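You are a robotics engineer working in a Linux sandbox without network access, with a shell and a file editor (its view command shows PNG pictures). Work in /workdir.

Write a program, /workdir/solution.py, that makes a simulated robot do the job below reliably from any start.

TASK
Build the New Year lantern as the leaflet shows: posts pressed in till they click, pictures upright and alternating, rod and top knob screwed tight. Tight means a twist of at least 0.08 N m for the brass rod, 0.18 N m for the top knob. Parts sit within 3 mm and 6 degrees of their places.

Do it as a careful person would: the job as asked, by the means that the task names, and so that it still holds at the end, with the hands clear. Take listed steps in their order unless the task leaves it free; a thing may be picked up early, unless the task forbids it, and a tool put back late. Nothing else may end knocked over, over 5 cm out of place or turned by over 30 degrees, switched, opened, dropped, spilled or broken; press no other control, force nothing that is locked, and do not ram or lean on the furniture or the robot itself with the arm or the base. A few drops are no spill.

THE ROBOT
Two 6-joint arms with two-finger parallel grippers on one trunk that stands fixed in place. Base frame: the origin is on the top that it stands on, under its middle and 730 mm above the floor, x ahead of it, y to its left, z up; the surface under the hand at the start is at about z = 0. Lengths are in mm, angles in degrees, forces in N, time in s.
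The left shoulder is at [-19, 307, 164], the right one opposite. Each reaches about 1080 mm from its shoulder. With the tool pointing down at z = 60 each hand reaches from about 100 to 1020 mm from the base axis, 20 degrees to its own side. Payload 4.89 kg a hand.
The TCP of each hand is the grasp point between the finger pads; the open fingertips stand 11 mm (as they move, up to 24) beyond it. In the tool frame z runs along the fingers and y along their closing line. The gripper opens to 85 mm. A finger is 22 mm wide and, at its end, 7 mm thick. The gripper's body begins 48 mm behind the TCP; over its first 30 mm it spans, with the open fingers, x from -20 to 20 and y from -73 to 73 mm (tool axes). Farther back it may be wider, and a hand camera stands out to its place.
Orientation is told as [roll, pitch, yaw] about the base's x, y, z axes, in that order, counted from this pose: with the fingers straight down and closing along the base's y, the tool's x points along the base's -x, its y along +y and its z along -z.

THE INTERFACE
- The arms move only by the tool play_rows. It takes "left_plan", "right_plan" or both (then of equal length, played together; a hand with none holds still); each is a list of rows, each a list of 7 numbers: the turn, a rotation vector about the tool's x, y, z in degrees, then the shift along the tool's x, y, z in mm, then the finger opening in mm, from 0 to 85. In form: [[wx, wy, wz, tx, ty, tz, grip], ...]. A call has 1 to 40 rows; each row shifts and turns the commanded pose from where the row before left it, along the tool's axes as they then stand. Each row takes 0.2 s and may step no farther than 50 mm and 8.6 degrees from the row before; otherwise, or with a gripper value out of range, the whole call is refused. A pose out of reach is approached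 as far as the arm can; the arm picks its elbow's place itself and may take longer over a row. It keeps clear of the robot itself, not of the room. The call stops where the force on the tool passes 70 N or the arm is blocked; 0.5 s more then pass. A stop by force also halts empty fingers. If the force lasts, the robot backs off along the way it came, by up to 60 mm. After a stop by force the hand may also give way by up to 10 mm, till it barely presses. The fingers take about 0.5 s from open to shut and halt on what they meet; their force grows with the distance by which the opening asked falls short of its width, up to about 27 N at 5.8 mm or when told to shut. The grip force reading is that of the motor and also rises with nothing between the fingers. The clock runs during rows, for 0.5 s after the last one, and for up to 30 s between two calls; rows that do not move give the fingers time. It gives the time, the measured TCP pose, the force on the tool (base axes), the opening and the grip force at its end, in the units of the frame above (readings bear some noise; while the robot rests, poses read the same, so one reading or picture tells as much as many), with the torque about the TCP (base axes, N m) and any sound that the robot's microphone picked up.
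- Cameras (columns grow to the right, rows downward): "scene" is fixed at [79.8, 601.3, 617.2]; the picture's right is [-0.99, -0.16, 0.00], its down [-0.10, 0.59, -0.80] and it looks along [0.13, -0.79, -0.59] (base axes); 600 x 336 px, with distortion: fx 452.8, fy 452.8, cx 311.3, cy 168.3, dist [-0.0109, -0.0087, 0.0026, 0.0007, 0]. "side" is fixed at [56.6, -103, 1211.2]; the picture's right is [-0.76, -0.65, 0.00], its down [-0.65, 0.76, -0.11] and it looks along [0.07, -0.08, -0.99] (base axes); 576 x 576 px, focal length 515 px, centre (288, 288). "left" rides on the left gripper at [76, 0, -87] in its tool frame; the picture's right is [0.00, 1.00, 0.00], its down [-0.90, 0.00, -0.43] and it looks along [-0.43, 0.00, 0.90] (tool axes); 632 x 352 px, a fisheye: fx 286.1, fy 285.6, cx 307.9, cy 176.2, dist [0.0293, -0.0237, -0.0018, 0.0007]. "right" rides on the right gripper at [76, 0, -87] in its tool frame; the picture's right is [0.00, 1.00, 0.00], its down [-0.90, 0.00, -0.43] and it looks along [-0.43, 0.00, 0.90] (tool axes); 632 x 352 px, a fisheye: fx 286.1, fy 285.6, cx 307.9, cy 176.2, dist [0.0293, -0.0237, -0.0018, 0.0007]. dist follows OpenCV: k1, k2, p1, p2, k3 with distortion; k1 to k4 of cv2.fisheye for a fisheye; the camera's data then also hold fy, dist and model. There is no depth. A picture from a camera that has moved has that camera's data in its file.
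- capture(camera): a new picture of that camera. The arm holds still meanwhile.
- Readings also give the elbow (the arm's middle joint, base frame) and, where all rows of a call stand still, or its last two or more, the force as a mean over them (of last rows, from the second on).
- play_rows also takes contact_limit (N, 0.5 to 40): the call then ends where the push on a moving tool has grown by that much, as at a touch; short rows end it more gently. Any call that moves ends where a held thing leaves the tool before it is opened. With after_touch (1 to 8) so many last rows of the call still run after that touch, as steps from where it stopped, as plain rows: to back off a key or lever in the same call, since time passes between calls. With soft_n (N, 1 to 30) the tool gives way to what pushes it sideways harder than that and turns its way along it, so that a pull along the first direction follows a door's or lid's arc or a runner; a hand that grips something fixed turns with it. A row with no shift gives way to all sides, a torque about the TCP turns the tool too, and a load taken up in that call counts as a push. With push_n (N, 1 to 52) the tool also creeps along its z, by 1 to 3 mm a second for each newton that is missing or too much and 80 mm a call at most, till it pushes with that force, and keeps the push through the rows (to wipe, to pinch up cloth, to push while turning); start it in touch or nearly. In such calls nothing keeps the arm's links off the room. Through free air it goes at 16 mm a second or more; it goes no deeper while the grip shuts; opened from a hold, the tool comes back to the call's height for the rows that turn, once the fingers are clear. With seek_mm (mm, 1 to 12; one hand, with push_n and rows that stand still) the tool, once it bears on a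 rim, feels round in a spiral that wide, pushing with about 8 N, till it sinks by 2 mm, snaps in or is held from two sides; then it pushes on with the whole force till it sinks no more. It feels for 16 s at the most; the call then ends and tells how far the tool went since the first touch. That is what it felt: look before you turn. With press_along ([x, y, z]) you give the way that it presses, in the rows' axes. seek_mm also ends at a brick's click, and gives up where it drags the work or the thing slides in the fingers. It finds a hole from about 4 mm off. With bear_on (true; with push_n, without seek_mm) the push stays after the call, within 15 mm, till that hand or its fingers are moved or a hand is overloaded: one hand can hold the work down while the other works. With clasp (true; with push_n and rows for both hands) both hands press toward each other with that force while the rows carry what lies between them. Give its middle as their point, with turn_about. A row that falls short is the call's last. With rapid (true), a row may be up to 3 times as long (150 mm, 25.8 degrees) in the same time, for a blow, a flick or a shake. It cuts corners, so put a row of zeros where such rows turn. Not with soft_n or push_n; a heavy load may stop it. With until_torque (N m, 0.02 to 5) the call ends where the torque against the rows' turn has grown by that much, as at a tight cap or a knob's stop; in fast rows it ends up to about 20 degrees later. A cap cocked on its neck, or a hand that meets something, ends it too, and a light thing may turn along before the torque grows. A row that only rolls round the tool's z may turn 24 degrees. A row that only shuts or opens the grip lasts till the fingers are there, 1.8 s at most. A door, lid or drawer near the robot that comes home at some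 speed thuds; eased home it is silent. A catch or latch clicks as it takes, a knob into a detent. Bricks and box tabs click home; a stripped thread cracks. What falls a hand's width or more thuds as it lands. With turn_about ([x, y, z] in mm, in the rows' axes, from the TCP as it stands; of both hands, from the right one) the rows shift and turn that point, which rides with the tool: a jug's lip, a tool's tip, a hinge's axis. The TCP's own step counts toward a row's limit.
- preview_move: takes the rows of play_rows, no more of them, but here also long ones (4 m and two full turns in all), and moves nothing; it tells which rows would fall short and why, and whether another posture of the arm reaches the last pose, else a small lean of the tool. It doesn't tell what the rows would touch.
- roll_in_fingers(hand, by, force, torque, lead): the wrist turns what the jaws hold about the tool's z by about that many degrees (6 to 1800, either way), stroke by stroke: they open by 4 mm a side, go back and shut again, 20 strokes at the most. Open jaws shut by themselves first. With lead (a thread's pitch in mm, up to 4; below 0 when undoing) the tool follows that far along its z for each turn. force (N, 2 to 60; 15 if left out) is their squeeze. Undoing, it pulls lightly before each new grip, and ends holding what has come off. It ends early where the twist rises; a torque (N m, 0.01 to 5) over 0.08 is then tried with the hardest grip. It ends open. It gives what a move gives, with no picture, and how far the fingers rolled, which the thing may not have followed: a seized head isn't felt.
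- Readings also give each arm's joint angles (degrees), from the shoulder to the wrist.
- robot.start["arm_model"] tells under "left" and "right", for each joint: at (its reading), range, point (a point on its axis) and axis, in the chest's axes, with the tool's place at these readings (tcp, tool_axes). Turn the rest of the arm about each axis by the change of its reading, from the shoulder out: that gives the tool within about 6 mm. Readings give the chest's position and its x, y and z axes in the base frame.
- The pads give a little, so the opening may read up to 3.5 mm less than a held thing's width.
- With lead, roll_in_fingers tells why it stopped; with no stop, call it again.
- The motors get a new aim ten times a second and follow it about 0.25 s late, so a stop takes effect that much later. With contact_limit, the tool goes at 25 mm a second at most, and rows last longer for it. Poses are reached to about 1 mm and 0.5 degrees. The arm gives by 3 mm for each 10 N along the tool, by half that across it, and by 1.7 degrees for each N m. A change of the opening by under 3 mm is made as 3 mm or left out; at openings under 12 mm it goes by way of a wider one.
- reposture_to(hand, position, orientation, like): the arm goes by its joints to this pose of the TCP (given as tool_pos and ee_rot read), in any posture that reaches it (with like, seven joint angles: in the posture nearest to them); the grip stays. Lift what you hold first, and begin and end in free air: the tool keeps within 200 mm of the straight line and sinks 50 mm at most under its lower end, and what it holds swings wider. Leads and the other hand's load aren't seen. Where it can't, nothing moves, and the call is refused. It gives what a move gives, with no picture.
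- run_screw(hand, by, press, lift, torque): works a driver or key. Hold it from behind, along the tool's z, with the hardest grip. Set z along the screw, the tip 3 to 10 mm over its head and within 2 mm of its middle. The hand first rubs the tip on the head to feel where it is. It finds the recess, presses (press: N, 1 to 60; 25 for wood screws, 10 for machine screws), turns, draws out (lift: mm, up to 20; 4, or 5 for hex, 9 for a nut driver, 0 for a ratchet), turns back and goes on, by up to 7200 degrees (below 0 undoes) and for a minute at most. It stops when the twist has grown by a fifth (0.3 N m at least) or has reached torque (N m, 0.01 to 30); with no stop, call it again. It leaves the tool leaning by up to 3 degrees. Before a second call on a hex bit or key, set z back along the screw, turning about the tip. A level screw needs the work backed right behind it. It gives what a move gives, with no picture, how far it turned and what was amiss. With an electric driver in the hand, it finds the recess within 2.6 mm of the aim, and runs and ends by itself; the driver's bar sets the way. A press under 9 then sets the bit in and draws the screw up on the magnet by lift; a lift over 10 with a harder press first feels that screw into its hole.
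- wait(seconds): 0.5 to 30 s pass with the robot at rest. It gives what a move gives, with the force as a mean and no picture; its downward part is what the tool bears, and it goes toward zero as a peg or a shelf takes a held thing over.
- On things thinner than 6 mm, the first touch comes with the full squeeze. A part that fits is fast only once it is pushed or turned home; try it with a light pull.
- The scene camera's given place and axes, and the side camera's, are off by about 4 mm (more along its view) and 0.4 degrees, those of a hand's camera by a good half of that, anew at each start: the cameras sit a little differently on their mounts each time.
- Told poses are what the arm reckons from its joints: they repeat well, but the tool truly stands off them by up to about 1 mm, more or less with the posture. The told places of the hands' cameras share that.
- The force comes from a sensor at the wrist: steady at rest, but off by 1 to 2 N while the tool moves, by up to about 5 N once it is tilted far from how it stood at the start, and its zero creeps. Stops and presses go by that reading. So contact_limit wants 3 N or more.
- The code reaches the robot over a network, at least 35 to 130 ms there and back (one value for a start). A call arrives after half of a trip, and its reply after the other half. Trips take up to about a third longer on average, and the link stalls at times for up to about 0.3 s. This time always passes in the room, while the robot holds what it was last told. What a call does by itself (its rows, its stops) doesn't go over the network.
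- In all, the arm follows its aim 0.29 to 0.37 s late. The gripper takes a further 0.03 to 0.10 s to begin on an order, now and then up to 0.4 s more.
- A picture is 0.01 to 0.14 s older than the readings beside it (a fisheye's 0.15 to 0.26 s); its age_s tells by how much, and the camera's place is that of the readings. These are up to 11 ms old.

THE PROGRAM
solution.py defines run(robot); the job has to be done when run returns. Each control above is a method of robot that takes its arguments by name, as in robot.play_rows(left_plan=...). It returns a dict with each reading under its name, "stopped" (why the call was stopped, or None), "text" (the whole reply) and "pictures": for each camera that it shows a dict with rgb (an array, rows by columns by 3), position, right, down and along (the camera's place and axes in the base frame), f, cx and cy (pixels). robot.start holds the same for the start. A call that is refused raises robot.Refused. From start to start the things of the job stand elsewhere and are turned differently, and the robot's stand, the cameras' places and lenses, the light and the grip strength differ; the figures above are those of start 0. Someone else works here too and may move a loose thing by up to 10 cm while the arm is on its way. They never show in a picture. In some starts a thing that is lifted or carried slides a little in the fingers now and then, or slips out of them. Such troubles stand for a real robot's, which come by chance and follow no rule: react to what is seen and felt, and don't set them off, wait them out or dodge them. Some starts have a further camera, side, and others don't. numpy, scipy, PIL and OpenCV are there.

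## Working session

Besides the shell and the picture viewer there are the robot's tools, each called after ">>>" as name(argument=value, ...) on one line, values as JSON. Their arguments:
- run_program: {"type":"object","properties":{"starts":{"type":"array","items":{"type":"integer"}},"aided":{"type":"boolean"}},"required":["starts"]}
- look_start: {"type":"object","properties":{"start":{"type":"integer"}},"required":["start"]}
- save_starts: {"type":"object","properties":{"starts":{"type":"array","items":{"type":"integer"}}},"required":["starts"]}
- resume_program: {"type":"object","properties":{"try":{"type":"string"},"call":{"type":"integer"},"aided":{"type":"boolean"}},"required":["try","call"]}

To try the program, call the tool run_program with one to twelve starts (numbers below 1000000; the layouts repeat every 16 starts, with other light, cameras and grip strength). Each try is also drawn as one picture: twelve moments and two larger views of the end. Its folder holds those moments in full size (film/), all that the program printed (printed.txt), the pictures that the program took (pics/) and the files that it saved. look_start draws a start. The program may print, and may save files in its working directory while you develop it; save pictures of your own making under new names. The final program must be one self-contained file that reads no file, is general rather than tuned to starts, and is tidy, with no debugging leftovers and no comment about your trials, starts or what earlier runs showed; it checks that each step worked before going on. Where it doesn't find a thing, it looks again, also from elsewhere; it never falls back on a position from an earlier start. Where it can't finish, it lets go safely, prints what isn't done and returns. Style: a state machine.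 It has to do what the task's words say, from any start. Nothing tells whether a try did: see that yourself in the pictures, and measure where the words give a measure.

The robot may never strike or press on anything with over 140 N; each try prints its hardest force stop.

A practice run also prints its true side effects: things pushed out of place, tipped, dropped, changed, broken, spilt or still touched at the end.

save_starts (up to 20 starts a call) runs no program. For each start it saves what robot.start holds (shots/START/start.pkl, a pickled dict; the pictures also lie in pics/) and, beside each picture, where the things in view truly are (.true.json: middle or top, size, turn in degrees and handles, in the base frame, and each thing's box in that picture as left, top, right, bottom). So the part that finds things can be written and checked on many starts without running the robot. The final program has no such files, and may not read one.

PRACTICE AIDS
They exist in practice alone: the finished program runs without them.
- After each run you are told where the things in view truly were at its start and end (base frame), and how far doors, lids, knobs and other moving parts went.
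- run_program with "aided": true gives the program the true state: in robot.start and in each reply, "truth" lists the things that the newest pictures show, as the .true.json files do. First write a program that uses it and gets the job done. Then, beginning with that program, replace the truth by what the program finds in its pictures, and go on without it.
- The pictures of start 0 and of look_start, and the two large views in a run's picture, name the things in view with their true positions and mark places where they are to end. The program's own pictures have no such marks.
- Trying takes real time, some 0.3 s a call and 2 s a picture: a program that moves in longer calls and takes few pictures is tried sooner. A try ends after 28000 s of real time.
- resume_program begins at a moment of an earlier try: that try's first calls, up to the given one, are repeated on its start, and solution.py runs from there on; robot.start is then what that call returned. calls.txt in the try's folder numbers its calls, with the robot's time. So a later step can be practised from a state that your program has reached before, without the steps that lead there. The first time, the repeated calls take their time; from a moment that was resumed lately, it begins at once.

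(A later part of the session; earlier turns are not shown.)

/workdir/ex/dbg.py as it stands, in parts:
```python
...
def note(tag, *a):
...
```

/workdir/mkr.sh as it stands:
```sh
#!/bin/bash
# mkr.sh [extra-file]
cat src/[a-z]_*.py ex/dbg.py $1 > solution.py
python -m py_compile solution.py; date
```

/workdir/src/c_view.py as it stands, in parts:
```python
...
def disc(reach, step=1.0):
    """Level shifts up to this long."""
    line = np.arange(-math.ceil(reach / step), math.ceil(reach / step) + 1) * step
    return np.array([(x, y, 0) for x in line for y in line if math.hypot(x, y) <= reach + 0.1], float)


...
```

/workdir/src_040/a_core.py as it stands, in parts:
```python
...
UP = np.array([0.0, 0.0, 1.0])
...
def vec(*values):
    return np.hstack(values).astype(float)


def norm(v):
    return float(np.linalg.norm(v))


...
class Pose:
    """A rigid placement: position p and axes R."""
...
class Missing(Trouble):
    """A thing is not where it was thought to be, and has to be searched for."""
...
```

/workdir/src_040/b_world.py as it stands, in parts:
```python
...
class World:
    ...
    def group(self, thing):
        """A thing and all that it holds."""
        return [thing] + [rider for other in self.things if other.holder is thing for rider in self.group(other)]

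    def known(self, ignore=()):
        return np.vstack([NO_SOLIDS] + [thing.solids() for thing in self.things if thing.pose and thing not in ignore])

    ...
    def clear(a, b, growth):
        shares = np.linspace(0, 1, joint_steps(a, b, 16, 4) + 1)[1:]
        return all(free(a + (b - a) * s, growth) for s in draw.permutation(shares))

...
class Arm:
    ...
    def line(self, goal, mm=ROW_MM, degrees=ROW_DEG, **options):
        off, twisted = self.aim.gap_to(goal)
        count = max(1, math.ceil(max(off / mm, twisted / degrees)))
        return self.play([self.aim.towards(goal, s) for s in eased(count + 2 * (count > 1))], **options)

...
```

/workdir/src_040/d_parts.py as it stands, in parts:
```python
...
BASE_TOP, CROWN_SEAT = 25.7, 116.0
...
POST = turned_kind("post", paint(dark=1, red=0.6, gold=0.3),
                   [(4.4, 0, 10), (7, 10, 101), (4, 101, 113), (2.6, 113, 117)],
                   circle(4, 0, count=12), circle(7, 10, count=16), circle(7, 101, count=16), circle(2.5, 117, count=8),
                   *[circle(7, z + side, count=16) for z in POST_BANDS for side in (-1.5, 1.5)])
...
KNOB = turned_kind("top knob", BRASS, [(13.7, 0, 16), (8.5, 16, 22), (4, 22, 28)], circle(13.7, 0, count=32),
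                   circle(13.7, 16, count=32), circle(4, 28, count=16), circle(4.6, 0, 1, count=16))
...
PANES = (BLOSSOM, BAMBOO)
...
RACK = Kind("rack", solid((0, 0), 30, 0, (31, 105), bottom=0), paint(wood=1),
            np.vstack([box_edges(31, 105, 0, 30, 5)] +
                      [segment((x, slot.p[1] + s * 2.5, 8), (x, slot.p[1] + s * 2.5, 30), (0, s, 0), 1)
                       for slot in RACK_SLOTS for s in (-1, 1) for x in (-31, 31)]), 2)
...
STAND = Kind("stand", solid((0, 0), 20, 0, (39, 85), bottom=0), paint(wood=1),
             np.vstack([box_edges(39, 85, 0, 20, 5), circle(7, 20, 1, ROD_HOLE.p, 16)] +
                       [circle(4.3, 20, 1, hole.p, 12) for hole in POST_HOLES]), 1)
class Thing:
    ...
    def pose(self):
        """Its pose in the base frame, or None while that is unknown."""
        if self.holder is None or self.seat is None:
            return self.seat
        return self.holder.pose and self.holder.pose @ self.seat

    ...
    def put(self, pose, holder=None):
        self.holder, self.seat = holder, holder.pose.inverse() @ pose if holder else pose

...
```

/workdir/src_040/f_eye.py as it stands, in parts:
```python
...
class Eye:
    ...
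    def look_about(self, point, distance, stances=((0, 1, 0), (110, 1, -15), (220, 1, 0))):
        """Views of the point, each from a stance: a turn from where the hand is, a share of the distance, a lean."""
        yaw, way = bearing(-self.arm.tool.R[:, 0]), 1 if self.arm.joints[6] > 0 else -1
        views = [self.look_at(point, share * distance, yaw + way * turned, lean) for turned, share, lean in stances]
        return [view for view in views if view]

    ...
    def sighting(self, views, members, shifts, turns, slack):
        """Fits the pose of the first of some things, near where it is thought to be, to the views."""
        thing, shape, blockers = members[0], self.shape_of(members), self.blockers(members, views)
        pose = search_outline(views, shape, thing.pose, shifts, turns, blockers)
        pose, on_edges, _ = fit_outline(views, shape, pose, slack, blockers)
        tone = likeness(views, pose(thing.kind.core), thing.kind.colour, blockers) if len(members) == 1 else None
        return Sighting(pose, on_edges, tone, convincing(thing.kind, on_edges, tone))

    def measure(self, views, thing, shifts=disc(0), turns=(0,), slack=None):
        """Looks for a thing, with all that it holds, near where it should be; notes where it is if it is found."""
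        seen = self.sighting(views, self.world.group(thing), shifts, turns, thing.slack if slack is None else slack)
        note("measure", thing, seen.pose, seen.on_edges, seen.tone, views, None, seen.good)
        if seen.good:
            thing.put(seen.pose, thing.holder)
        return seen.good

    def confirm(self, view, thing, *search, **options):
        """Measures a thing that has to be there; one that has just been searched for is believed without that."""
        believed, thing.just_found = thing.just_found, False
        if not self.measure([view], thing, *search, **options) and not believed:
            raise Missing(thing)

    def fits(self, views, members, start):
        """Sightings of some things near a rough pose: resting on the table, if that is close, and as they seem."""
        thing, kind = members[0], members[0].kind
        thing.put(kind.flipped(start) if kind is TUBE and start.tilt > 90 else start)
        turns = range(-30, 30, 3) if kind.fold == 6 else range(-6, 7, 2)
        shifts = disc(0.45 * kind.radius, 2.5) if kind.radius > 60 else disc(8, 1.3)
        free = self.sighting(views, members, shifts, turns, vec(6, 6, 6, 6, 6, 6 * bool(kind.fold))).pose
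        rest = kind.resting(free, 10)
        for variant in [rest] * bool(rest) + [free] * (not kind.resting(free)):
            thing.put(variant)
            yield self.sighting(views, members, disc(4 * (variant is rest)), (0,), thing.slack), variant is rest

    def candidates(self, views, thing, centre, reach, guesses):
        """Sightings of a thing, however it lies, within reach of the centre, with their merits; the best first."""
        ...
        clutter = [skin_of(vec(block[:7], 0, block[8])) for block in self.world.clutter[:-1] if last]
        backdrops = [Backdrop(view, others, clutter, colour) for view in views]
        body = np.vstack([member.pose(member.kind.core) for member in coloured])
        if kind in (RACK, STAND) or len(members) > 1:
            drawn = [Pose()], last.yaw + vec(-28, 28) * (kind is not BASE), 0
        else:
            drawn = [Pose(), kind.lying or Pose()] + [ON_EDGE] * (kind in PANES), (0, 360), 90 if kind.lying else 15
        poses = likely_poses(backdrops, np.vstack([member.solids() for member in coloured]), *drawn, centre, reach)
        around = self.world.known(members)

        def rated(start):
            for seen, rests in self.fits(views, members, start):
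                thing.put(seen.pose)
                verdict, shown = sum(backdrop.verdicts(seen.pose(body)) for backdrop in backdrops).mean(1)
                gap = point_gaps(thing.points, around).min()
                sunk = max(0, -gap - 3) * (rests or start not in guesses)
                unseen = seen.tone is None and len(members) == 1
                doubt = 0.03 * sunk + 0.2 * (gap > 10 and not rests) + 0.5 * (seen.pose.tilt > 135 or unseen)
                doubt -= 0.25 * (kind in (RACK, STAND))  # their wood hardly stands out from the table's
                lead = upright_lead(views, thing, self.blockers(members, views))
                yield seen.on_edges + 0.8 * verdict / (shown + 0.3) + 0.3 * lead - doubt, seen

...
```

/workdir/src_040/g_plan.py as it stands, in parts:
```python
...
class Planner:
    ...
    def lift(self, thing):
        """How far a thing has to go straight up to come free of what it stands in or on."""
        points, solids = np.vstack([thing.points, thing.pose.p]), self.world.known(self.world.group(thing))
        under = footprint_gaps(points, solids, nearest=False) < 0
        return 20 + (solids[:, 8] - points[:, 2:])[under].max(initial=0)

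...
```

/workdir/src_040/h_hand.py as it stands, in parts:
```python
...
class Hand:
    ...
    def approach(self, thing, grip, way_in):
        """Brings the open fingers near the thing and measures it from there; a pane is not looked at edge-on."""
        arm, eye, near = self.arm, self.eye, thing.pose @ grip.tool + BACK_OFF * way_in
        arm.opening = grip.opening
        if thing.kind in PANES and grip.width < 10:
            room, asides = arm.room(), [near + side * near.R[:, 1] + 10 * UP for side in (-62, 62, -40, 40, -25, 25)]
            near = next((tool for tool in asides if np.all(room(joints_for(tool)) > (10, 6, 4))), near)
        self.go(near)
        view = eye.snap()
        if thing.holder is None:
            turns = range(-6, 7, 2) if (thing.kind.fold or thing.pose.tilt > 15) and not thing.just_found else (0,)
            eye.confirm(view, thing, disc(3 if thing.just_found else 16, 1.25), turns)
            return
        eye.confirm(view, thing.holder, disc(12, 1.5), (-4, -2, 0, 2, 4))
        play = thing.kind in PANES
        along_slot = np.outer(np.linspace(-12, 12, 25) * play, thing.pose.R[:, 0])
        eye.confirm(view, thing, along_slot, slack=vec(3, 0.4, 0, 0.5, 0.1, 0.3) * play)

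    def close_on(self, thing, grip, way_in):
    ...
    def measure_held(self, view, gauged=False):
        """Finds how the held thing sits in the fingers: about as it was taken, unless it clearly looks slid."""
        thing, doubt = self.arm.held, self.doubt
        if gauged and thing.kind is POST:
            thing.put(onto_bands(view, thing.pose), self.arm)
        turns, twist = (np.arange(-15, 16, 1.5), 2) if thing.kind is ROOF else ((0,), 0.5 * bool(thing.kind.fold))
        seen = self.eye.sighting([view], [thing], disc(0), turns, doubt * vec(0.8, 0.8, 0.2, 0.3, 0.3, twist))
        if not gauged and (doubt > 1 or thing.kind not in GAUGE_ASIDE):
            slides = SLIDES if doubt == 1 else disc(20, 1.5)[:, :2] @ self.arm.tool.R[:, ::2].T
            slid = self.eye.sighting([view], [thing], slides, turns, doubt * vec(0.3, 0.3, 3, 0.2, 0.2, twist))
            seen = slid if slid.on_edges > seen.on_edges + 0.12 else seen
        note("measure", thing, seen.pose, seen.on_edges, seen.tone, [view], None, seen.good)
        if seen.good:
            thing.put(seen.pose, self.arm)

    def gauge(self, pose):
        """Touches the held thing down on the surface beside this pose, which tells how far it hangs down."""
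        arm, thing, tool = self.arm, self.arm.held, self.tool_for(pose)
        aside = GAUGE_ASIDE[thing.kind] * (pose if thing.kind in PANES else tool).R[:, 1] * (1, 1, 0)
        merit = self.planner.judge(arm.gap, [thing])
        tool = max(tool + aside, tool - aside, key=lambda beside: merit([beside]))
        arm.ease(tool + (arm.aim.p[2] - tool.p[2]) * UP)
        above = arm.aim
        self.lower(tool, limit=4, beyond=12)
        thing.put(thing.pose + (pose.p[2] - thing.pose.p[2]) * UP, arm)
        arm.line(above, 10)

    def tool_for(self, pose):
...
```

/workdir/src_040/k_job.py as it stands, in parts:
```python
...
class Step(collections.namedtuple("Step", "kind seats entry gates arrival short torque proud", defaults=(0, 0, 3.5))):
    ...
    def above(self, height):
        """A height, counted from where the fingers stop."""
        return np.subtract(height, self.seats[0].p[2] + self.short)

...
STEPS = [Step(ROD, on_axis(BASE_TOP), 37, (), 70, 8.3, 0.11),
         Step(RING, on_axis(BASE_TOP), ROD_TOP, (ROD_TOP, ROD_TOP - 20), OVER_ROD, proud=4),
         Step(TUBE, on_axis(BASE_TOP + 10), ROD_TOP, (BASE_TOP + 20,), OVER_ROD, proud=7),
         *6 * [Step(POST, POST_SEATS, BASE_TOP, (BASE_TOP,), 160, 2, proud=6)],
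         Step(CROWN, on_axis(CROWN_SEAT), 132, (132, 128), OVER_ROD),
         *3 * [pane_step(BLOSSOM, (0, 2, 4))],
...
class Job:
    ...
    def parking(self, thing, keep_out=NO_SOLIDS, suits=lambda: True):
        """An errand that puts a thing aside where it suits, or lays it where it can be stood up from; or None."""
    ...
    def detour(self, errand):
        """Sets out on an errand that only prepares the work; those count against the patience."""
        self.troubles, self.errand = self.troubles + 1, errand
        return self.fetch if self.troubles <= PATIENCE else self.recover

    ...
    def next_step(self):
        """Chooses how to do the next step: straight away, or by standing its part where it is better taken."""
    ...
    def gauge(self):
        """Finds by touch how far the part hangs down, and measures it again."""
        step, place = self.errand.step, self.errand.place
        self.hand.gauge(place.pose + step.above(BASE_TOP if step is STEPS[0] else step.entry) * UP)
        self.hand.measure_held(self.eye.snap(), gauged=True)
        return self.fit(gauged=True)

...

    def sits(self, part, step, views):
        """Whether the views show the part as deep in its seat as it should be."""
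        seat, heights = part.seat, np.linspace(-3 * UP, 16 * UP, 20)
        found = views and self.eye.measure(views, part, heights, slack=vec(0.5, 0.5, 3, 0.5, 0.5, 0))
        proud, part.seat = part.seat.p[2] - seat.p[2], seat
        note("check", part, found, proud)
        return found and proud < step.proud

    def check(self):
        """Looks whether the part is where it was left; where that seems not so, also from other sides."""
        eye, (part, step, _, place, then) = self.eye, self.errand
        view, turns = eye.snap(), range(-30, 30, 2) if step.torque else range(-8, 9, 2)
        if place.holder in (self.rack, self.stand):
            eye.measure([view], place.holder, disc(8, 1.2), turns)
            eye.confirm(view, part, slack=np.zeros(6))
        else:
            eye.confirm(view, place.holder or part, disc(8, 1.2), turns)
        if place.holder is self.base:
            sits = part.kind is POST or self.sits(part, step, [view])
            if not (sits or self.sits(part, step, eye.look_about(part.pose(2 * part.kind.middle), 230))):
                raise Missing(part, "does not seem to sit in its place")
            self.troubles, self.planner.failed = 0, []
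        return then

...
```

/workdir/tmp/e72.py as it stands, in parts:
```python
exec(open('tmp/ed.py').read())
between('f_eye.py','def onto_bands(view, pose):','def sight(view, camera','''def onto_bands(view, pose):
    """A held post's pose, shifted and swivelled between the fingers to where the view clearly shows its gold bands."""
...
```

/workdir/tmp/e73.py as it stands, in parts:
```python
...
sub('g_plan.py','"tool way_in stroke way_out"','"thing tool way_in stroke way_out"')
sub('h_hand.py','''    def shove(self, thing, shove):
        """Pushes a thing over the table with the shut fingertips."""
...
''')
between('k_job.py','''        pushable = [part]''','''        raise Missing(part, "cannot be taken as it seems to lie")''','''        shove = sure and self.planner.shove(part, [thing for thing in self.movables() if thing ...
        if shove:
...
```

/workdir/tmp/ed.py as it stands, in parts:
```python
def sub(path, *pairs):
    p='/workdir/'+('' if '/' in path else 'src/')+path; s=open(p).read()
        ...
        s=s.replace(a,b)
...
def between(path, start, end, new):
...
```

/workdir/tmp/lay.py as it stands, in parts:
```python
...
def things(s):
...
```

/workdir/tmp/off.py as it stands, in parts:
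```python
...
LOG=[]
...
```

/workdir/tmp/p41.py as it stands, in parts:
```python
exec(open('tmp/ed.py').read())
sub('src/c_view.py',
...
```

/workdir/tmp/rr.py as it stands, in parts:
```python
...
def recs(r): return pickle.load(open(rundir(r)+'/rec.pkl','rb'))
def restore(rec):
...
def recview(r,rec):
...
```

```bash
cd /workdir; cat > tmp/p42.py <<'E'
exec(open('tmp/ed.py').read())
sub('h_hand.py',
'''        eye.confirm(view, thing, along_slot, slack=vec(3, 0.4, 0, 0.5, 0.1, 0.3) * play)
''',
'''        leans = np.outer(np.multiply((0, -1.2, 1.2, -2.4, 2.4, -3.6, 3.6), play), thing.pose.R[:, 0])
        eye.confirm(view, thing, along_slot, leans, slack=vec(3, 0.4, 0, 0.5, 0.1, 0.3) * play)
''',
'''            slid = self.eye.sighting([view], [thing], slides, turns, doubt * vec(0.3, 0.3, 3, 0.2, 0.2, twist))
            seen = slid if slid.on_edges > seen.on_edges + 0.12 else seen
''',
'''            slid = self.eye.sighting([view], [thing], slides, turns, doubt * vec(0.3, 0.3, 3, 0.2, 0.2, twist))
        elif gauged and thing.kind in PANES:
            slid = self.eye.sighting([view], [thing], np.outer(range(-8, 9), thing.pose.R[:, 0]), turns, slack)
        seen = slid if slid.on_edges > seen.on_edges + 0.12 else seen
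''',
'''        seen = self.eye.sighting([view], [thing], disc(0), turns, doubt * vec(0.8, 0.8, 0.2, 0.3, 0.3, twist))
''',
'''        slack = doubt * vec(0.8, 0.8, 0.2, 0.3, 0.3, twist)
        slid = seen = self.eye.sighting([view], [thing], disc(0), turns, slack)
''',
'''        """Touches the held thing down on the surface beside this pose, which tells how far it hangs down."""
''',
'''        """Touches the held thing down on the surface beside this pose; gives how far it has slid down."""
''',
'''        thing.put(thing.pose + (pose.p[2] - thing.pose.p[2]) * UP, arm)
        arm.line(above, 10)
''',
'''        slid = thing.pose.p[2] - pose.p[2]
        thing.put(thing.pose - slid * UP, arm)
        arm.line(above, 10)
        return slid
''')
sub('k_job.py',
'''        """Finds by touch how far the part hangs down, and measures it again."""
        step, place = self.errand.step, self.errand.place
        self.hand.gauge(place.pose + step.above(BASE_TOP if step is STEPS[0] else step.entry) * UP)
''',
'''        """Finds by touch how far the part hangs down, and measures it again; a knob that has slid is taken anew."""
        part, step, _, place, _ = self.errand
        slid = self.hand.gauge(place.pose + step.above(BASE_TOP if step is STEPS[0] else step.entry) * UP)
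        aside = part.kind is KNOB and slid > 5 and self.parking(part)
        if aside:
            return self.detour(aside)
''',
'''    def sits(self, part, step, views):
        """Whether the views show the part as deep in its seat as it should be."""
        seat, heights = part.seat, np.linspace(-3 * UP, 16 * UP, 20)
        found = views and self.eye.measure(views, part, heights, slack=vec(0.5, 0.5, 3, 0.5, 0.5, 0))
        proud, part.seat = part.seat.p[2] - seat.p[2], seat
        note("check", part, found, proud)
        return found and proud < step.proud
''',
'''    def sits(self, part, seat, views):
        """Whether the views show the part deep enough in its seat; one that they show higher is noted as being so."""
        part.seat, heights = seat, np.linspace(-3 * UP, 16 * UP, 20)
        found = views and self.eye.measure(views, part, heights, slack=vec(0.5, 0.5, 3, 0.5, 0.5, 0))
        note("check", part, found, part.seat.p[2] - seat.p[2])
        if not found or part.seat.p[2] - seat.p[2] > self.errand.step.proud:
            return False
        part.seat = seat
        return True
''',
'''            sits = part.kind is POST or self.sits(part, step, [view])
            if not (sits or self.sits(part, step, eye.look_about(part.pose(2 * part.kind.middle), 230))):
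''',
'''            seat, top = part.seat, part.pose(2 * part.kind.middle)
            if not (part.kind is POST or self.sits(part, seat, [view]) or
                    self.sits(part, seat, eye.look_about(top, 230))):
''')
sub('f_eye.py',
'''                doubt -= 0.25 * (kind in (RACK, STAND))  # their wood hardly stands out from the table's
''',
'''                doubt += any(norm(seen.pose(kind.middle) - twin) < 10 for twin in twins)
                doubt -= 0.25 * (kind in (RACK, STAND))  # their wood hardly stands out from the table's
''',
'''        around = self.world.known(members)
''',
'''        around = self.world.known(members)
        twins = [other.pose(kind.middle) for other in others if other.kind.blocks is kind.blocks]
''')
between('f_eye.py','    def measure(self, views, thing','    def fits(self',
'''    def measure(self, views, thing, shifts=disc(0), turns=(0,), slack=None):
        """Looks for a thing, with all that it holds, near where it should be; notes where it is if it is found."""
        seen = self.sighting(views, self.world.group(thing), shifts, turns, thing.slack if slack is None else slack)
        note("measure", thing, seen.pose, seen.on_edges, seen.tone, views, None, seen.good)
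        if seen.good:
            thing.put(seen.pose, thing.holder)
        return seen

    def confirm(self, view, thing, *search, **options):
        """Measures a thing that has to be there; of one that has just been searched for, a trace will do."""
        believed, thing.just_found = thing.just_found, False
        seen = self.measure([view], thing, *search, **options)
        if not (seen.good or believed and (seen.tone is None or max(seen.tone, seen.on_edges) > 0.2)):
            raise Missing(thing)

''')
sub('k_job.py','''slack=vec(0.5, 0.5, 3, 0.5, 0.5, 0))
''','''slack=vec(0.5, 0.5, 3, 0.5, 0.5, 0)).good
''')
E
python tmp/p42.py; grep -n "\.measure(" src/*.py; ./mkr.sh; awk 'length>120{print FILENAME": "FNR}' src/*.py; cat tmp/cands.py
```

```text
src/f_eye.py:218:        seen = self.measure([view], thing, *search, **options)
src/k_job.py:503:        found = views and self.eye.measure(views, part, heights, slack=vec(0.5, 0.5, 3, 0.5, 0.5, 0)).good
src/k_job.py:515:            eye.measure([view], place.holder, disc(8, 1.2), turns)
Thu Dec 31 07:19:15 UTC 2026
import sys
args=sys.argv[1:]; sys.argv=['x']
exec(open('/workdir/tmp/rr.py').read())
NAMES = {'base': 'lantern base', 'crown': 'lantern crown', 'roof': 'lantern roof', 'rod': 'brass rod', 'post': 'lantern post'}
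np.set_printoptions(precision=1,suppress=True,linewidth=200)
def err(kind,pose,truth):
    if kind is KNOB: return str(pose(kind.middle).round())
    c=pose(kind.middle); T=[t for t in truth if t['name']==NAMES.get(kind.name,kind.name)]
    if not T: return '?'
    t=min(T,key=lambda t:norm(vec(t['centre'])-c)); per=360/kind.fold if kind.fold else 0
    return f"d{norm(c-t['centre']):.0f} t{pose.tilt:.0f}/{t['tilt']}"+(f" y{wrap(pose.yaw-t['yaw'],per):.0f}" if per else '')
for a in args:
    r,*ns=a.split(':'); r=r if '_' in r else '034_start'+r
    C=[x for x in recs(r) if x['state']=='cand']
    C=[x for x in C if x['calls'] in map(int,ns)] if ns else C[:8]
    for x in C:
        job=restore(x); th=job.world.things[x['what']]
        views=[recview(r,v) for v in x['views']]; LOG.clear(); t0=time.time()
        job.eye.candidates(views,th,x['centre'],x['reach'],[Pose(*g) for g in x['guesses']])
        found=LOG[-1][-1]
        old=x['found'][0]
        print(f"{r[9:]}:{x['calls']} {th.kind.name[:7]} R{x['reach']:.0f} old[{err(th.kind,Pose(*old[1]),x['truth'])}]",' | '.join(f"{m:.2f} q{s.on_edges:.2f} {err(th.kind,s.pose,x['truth'])}" for m,s in found[:3]),f"{time.time()-t0:.0f}s",flush=True)
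```

```bash
cd /workdir; cat > tmp/t72.py <<'E'
import sys; sys.argv=['x']
exec(open('/workdir/tmp/rr.py').read())
np.set_printoptions(precision=1,suppress=True,linewidth=200)
r='040_start120'; R=recs(r)
m=[x for x in R if x.get('pic')==389 and x['thing'] is not None][0]; proud=Pose(*m['pose'])
for x in [x for x in R if x['state']=='cand' and x['calls'] in (395,429)]:
    job=restore(x); th=job.world.things[x['what']]
    views=[recview(r,v) for v in x['views']]
    g=[Pose(*g) for g in x['guesses']]
    found=job.eye.candidates(views,th,x['centre'],x['reach'],[proud]+g if x['calls']==395 else g)
    print(x['calls'],[(round(mm,2),round(s.on_edges,2),s.pose(th.kind.middle)) for mm,s in found[:3]])
job=restore(m); th=job.world.things[m['thing']]; th.put(proud); th.just_found=True
job.stage=job.next_step; LOG.clear(); t0=time.time(); st=job.next_step(); e=job.errand
print(st.__name__, job.built, e.part is th, e.place.pose.p, e.move.merit, job.planner.lift(th), time.time()-t0)
E
python tmp/t72.py
```

```text
395 [(np.float32(0.85), 0.36, array([ 158.3, -317.8,   63. ])), (np.float64(0.83), 0.85, array([ 357.3, -356.8,   87.3])), (np.float32(0.78), 0.32, array([ 145.4, -314.1,   63. ]))]
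429 [(np.float64(0.19), 0.72, array([ 189.8, -169.2,    2. ])), (np.float64(0.09), 0.95, array([ 150.7, -157.1,   16. ])), (np.float64(0.06), 0.59, array([ 182.7, -169.4,    2. ]))]
fetch 14 True [ 354.8 -356.2   22.4] 1.2576461869876987 121.77239065815746 0.5141811370849609
```

```bash
cd /workdir; rm -rf src_041; cp -r src src_041; ./mkr.sh; df -h /workdir | tail -1
```

```text
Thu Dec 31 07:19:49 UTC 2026
/dev/vda        252G  5.9G   76G   8% /
```

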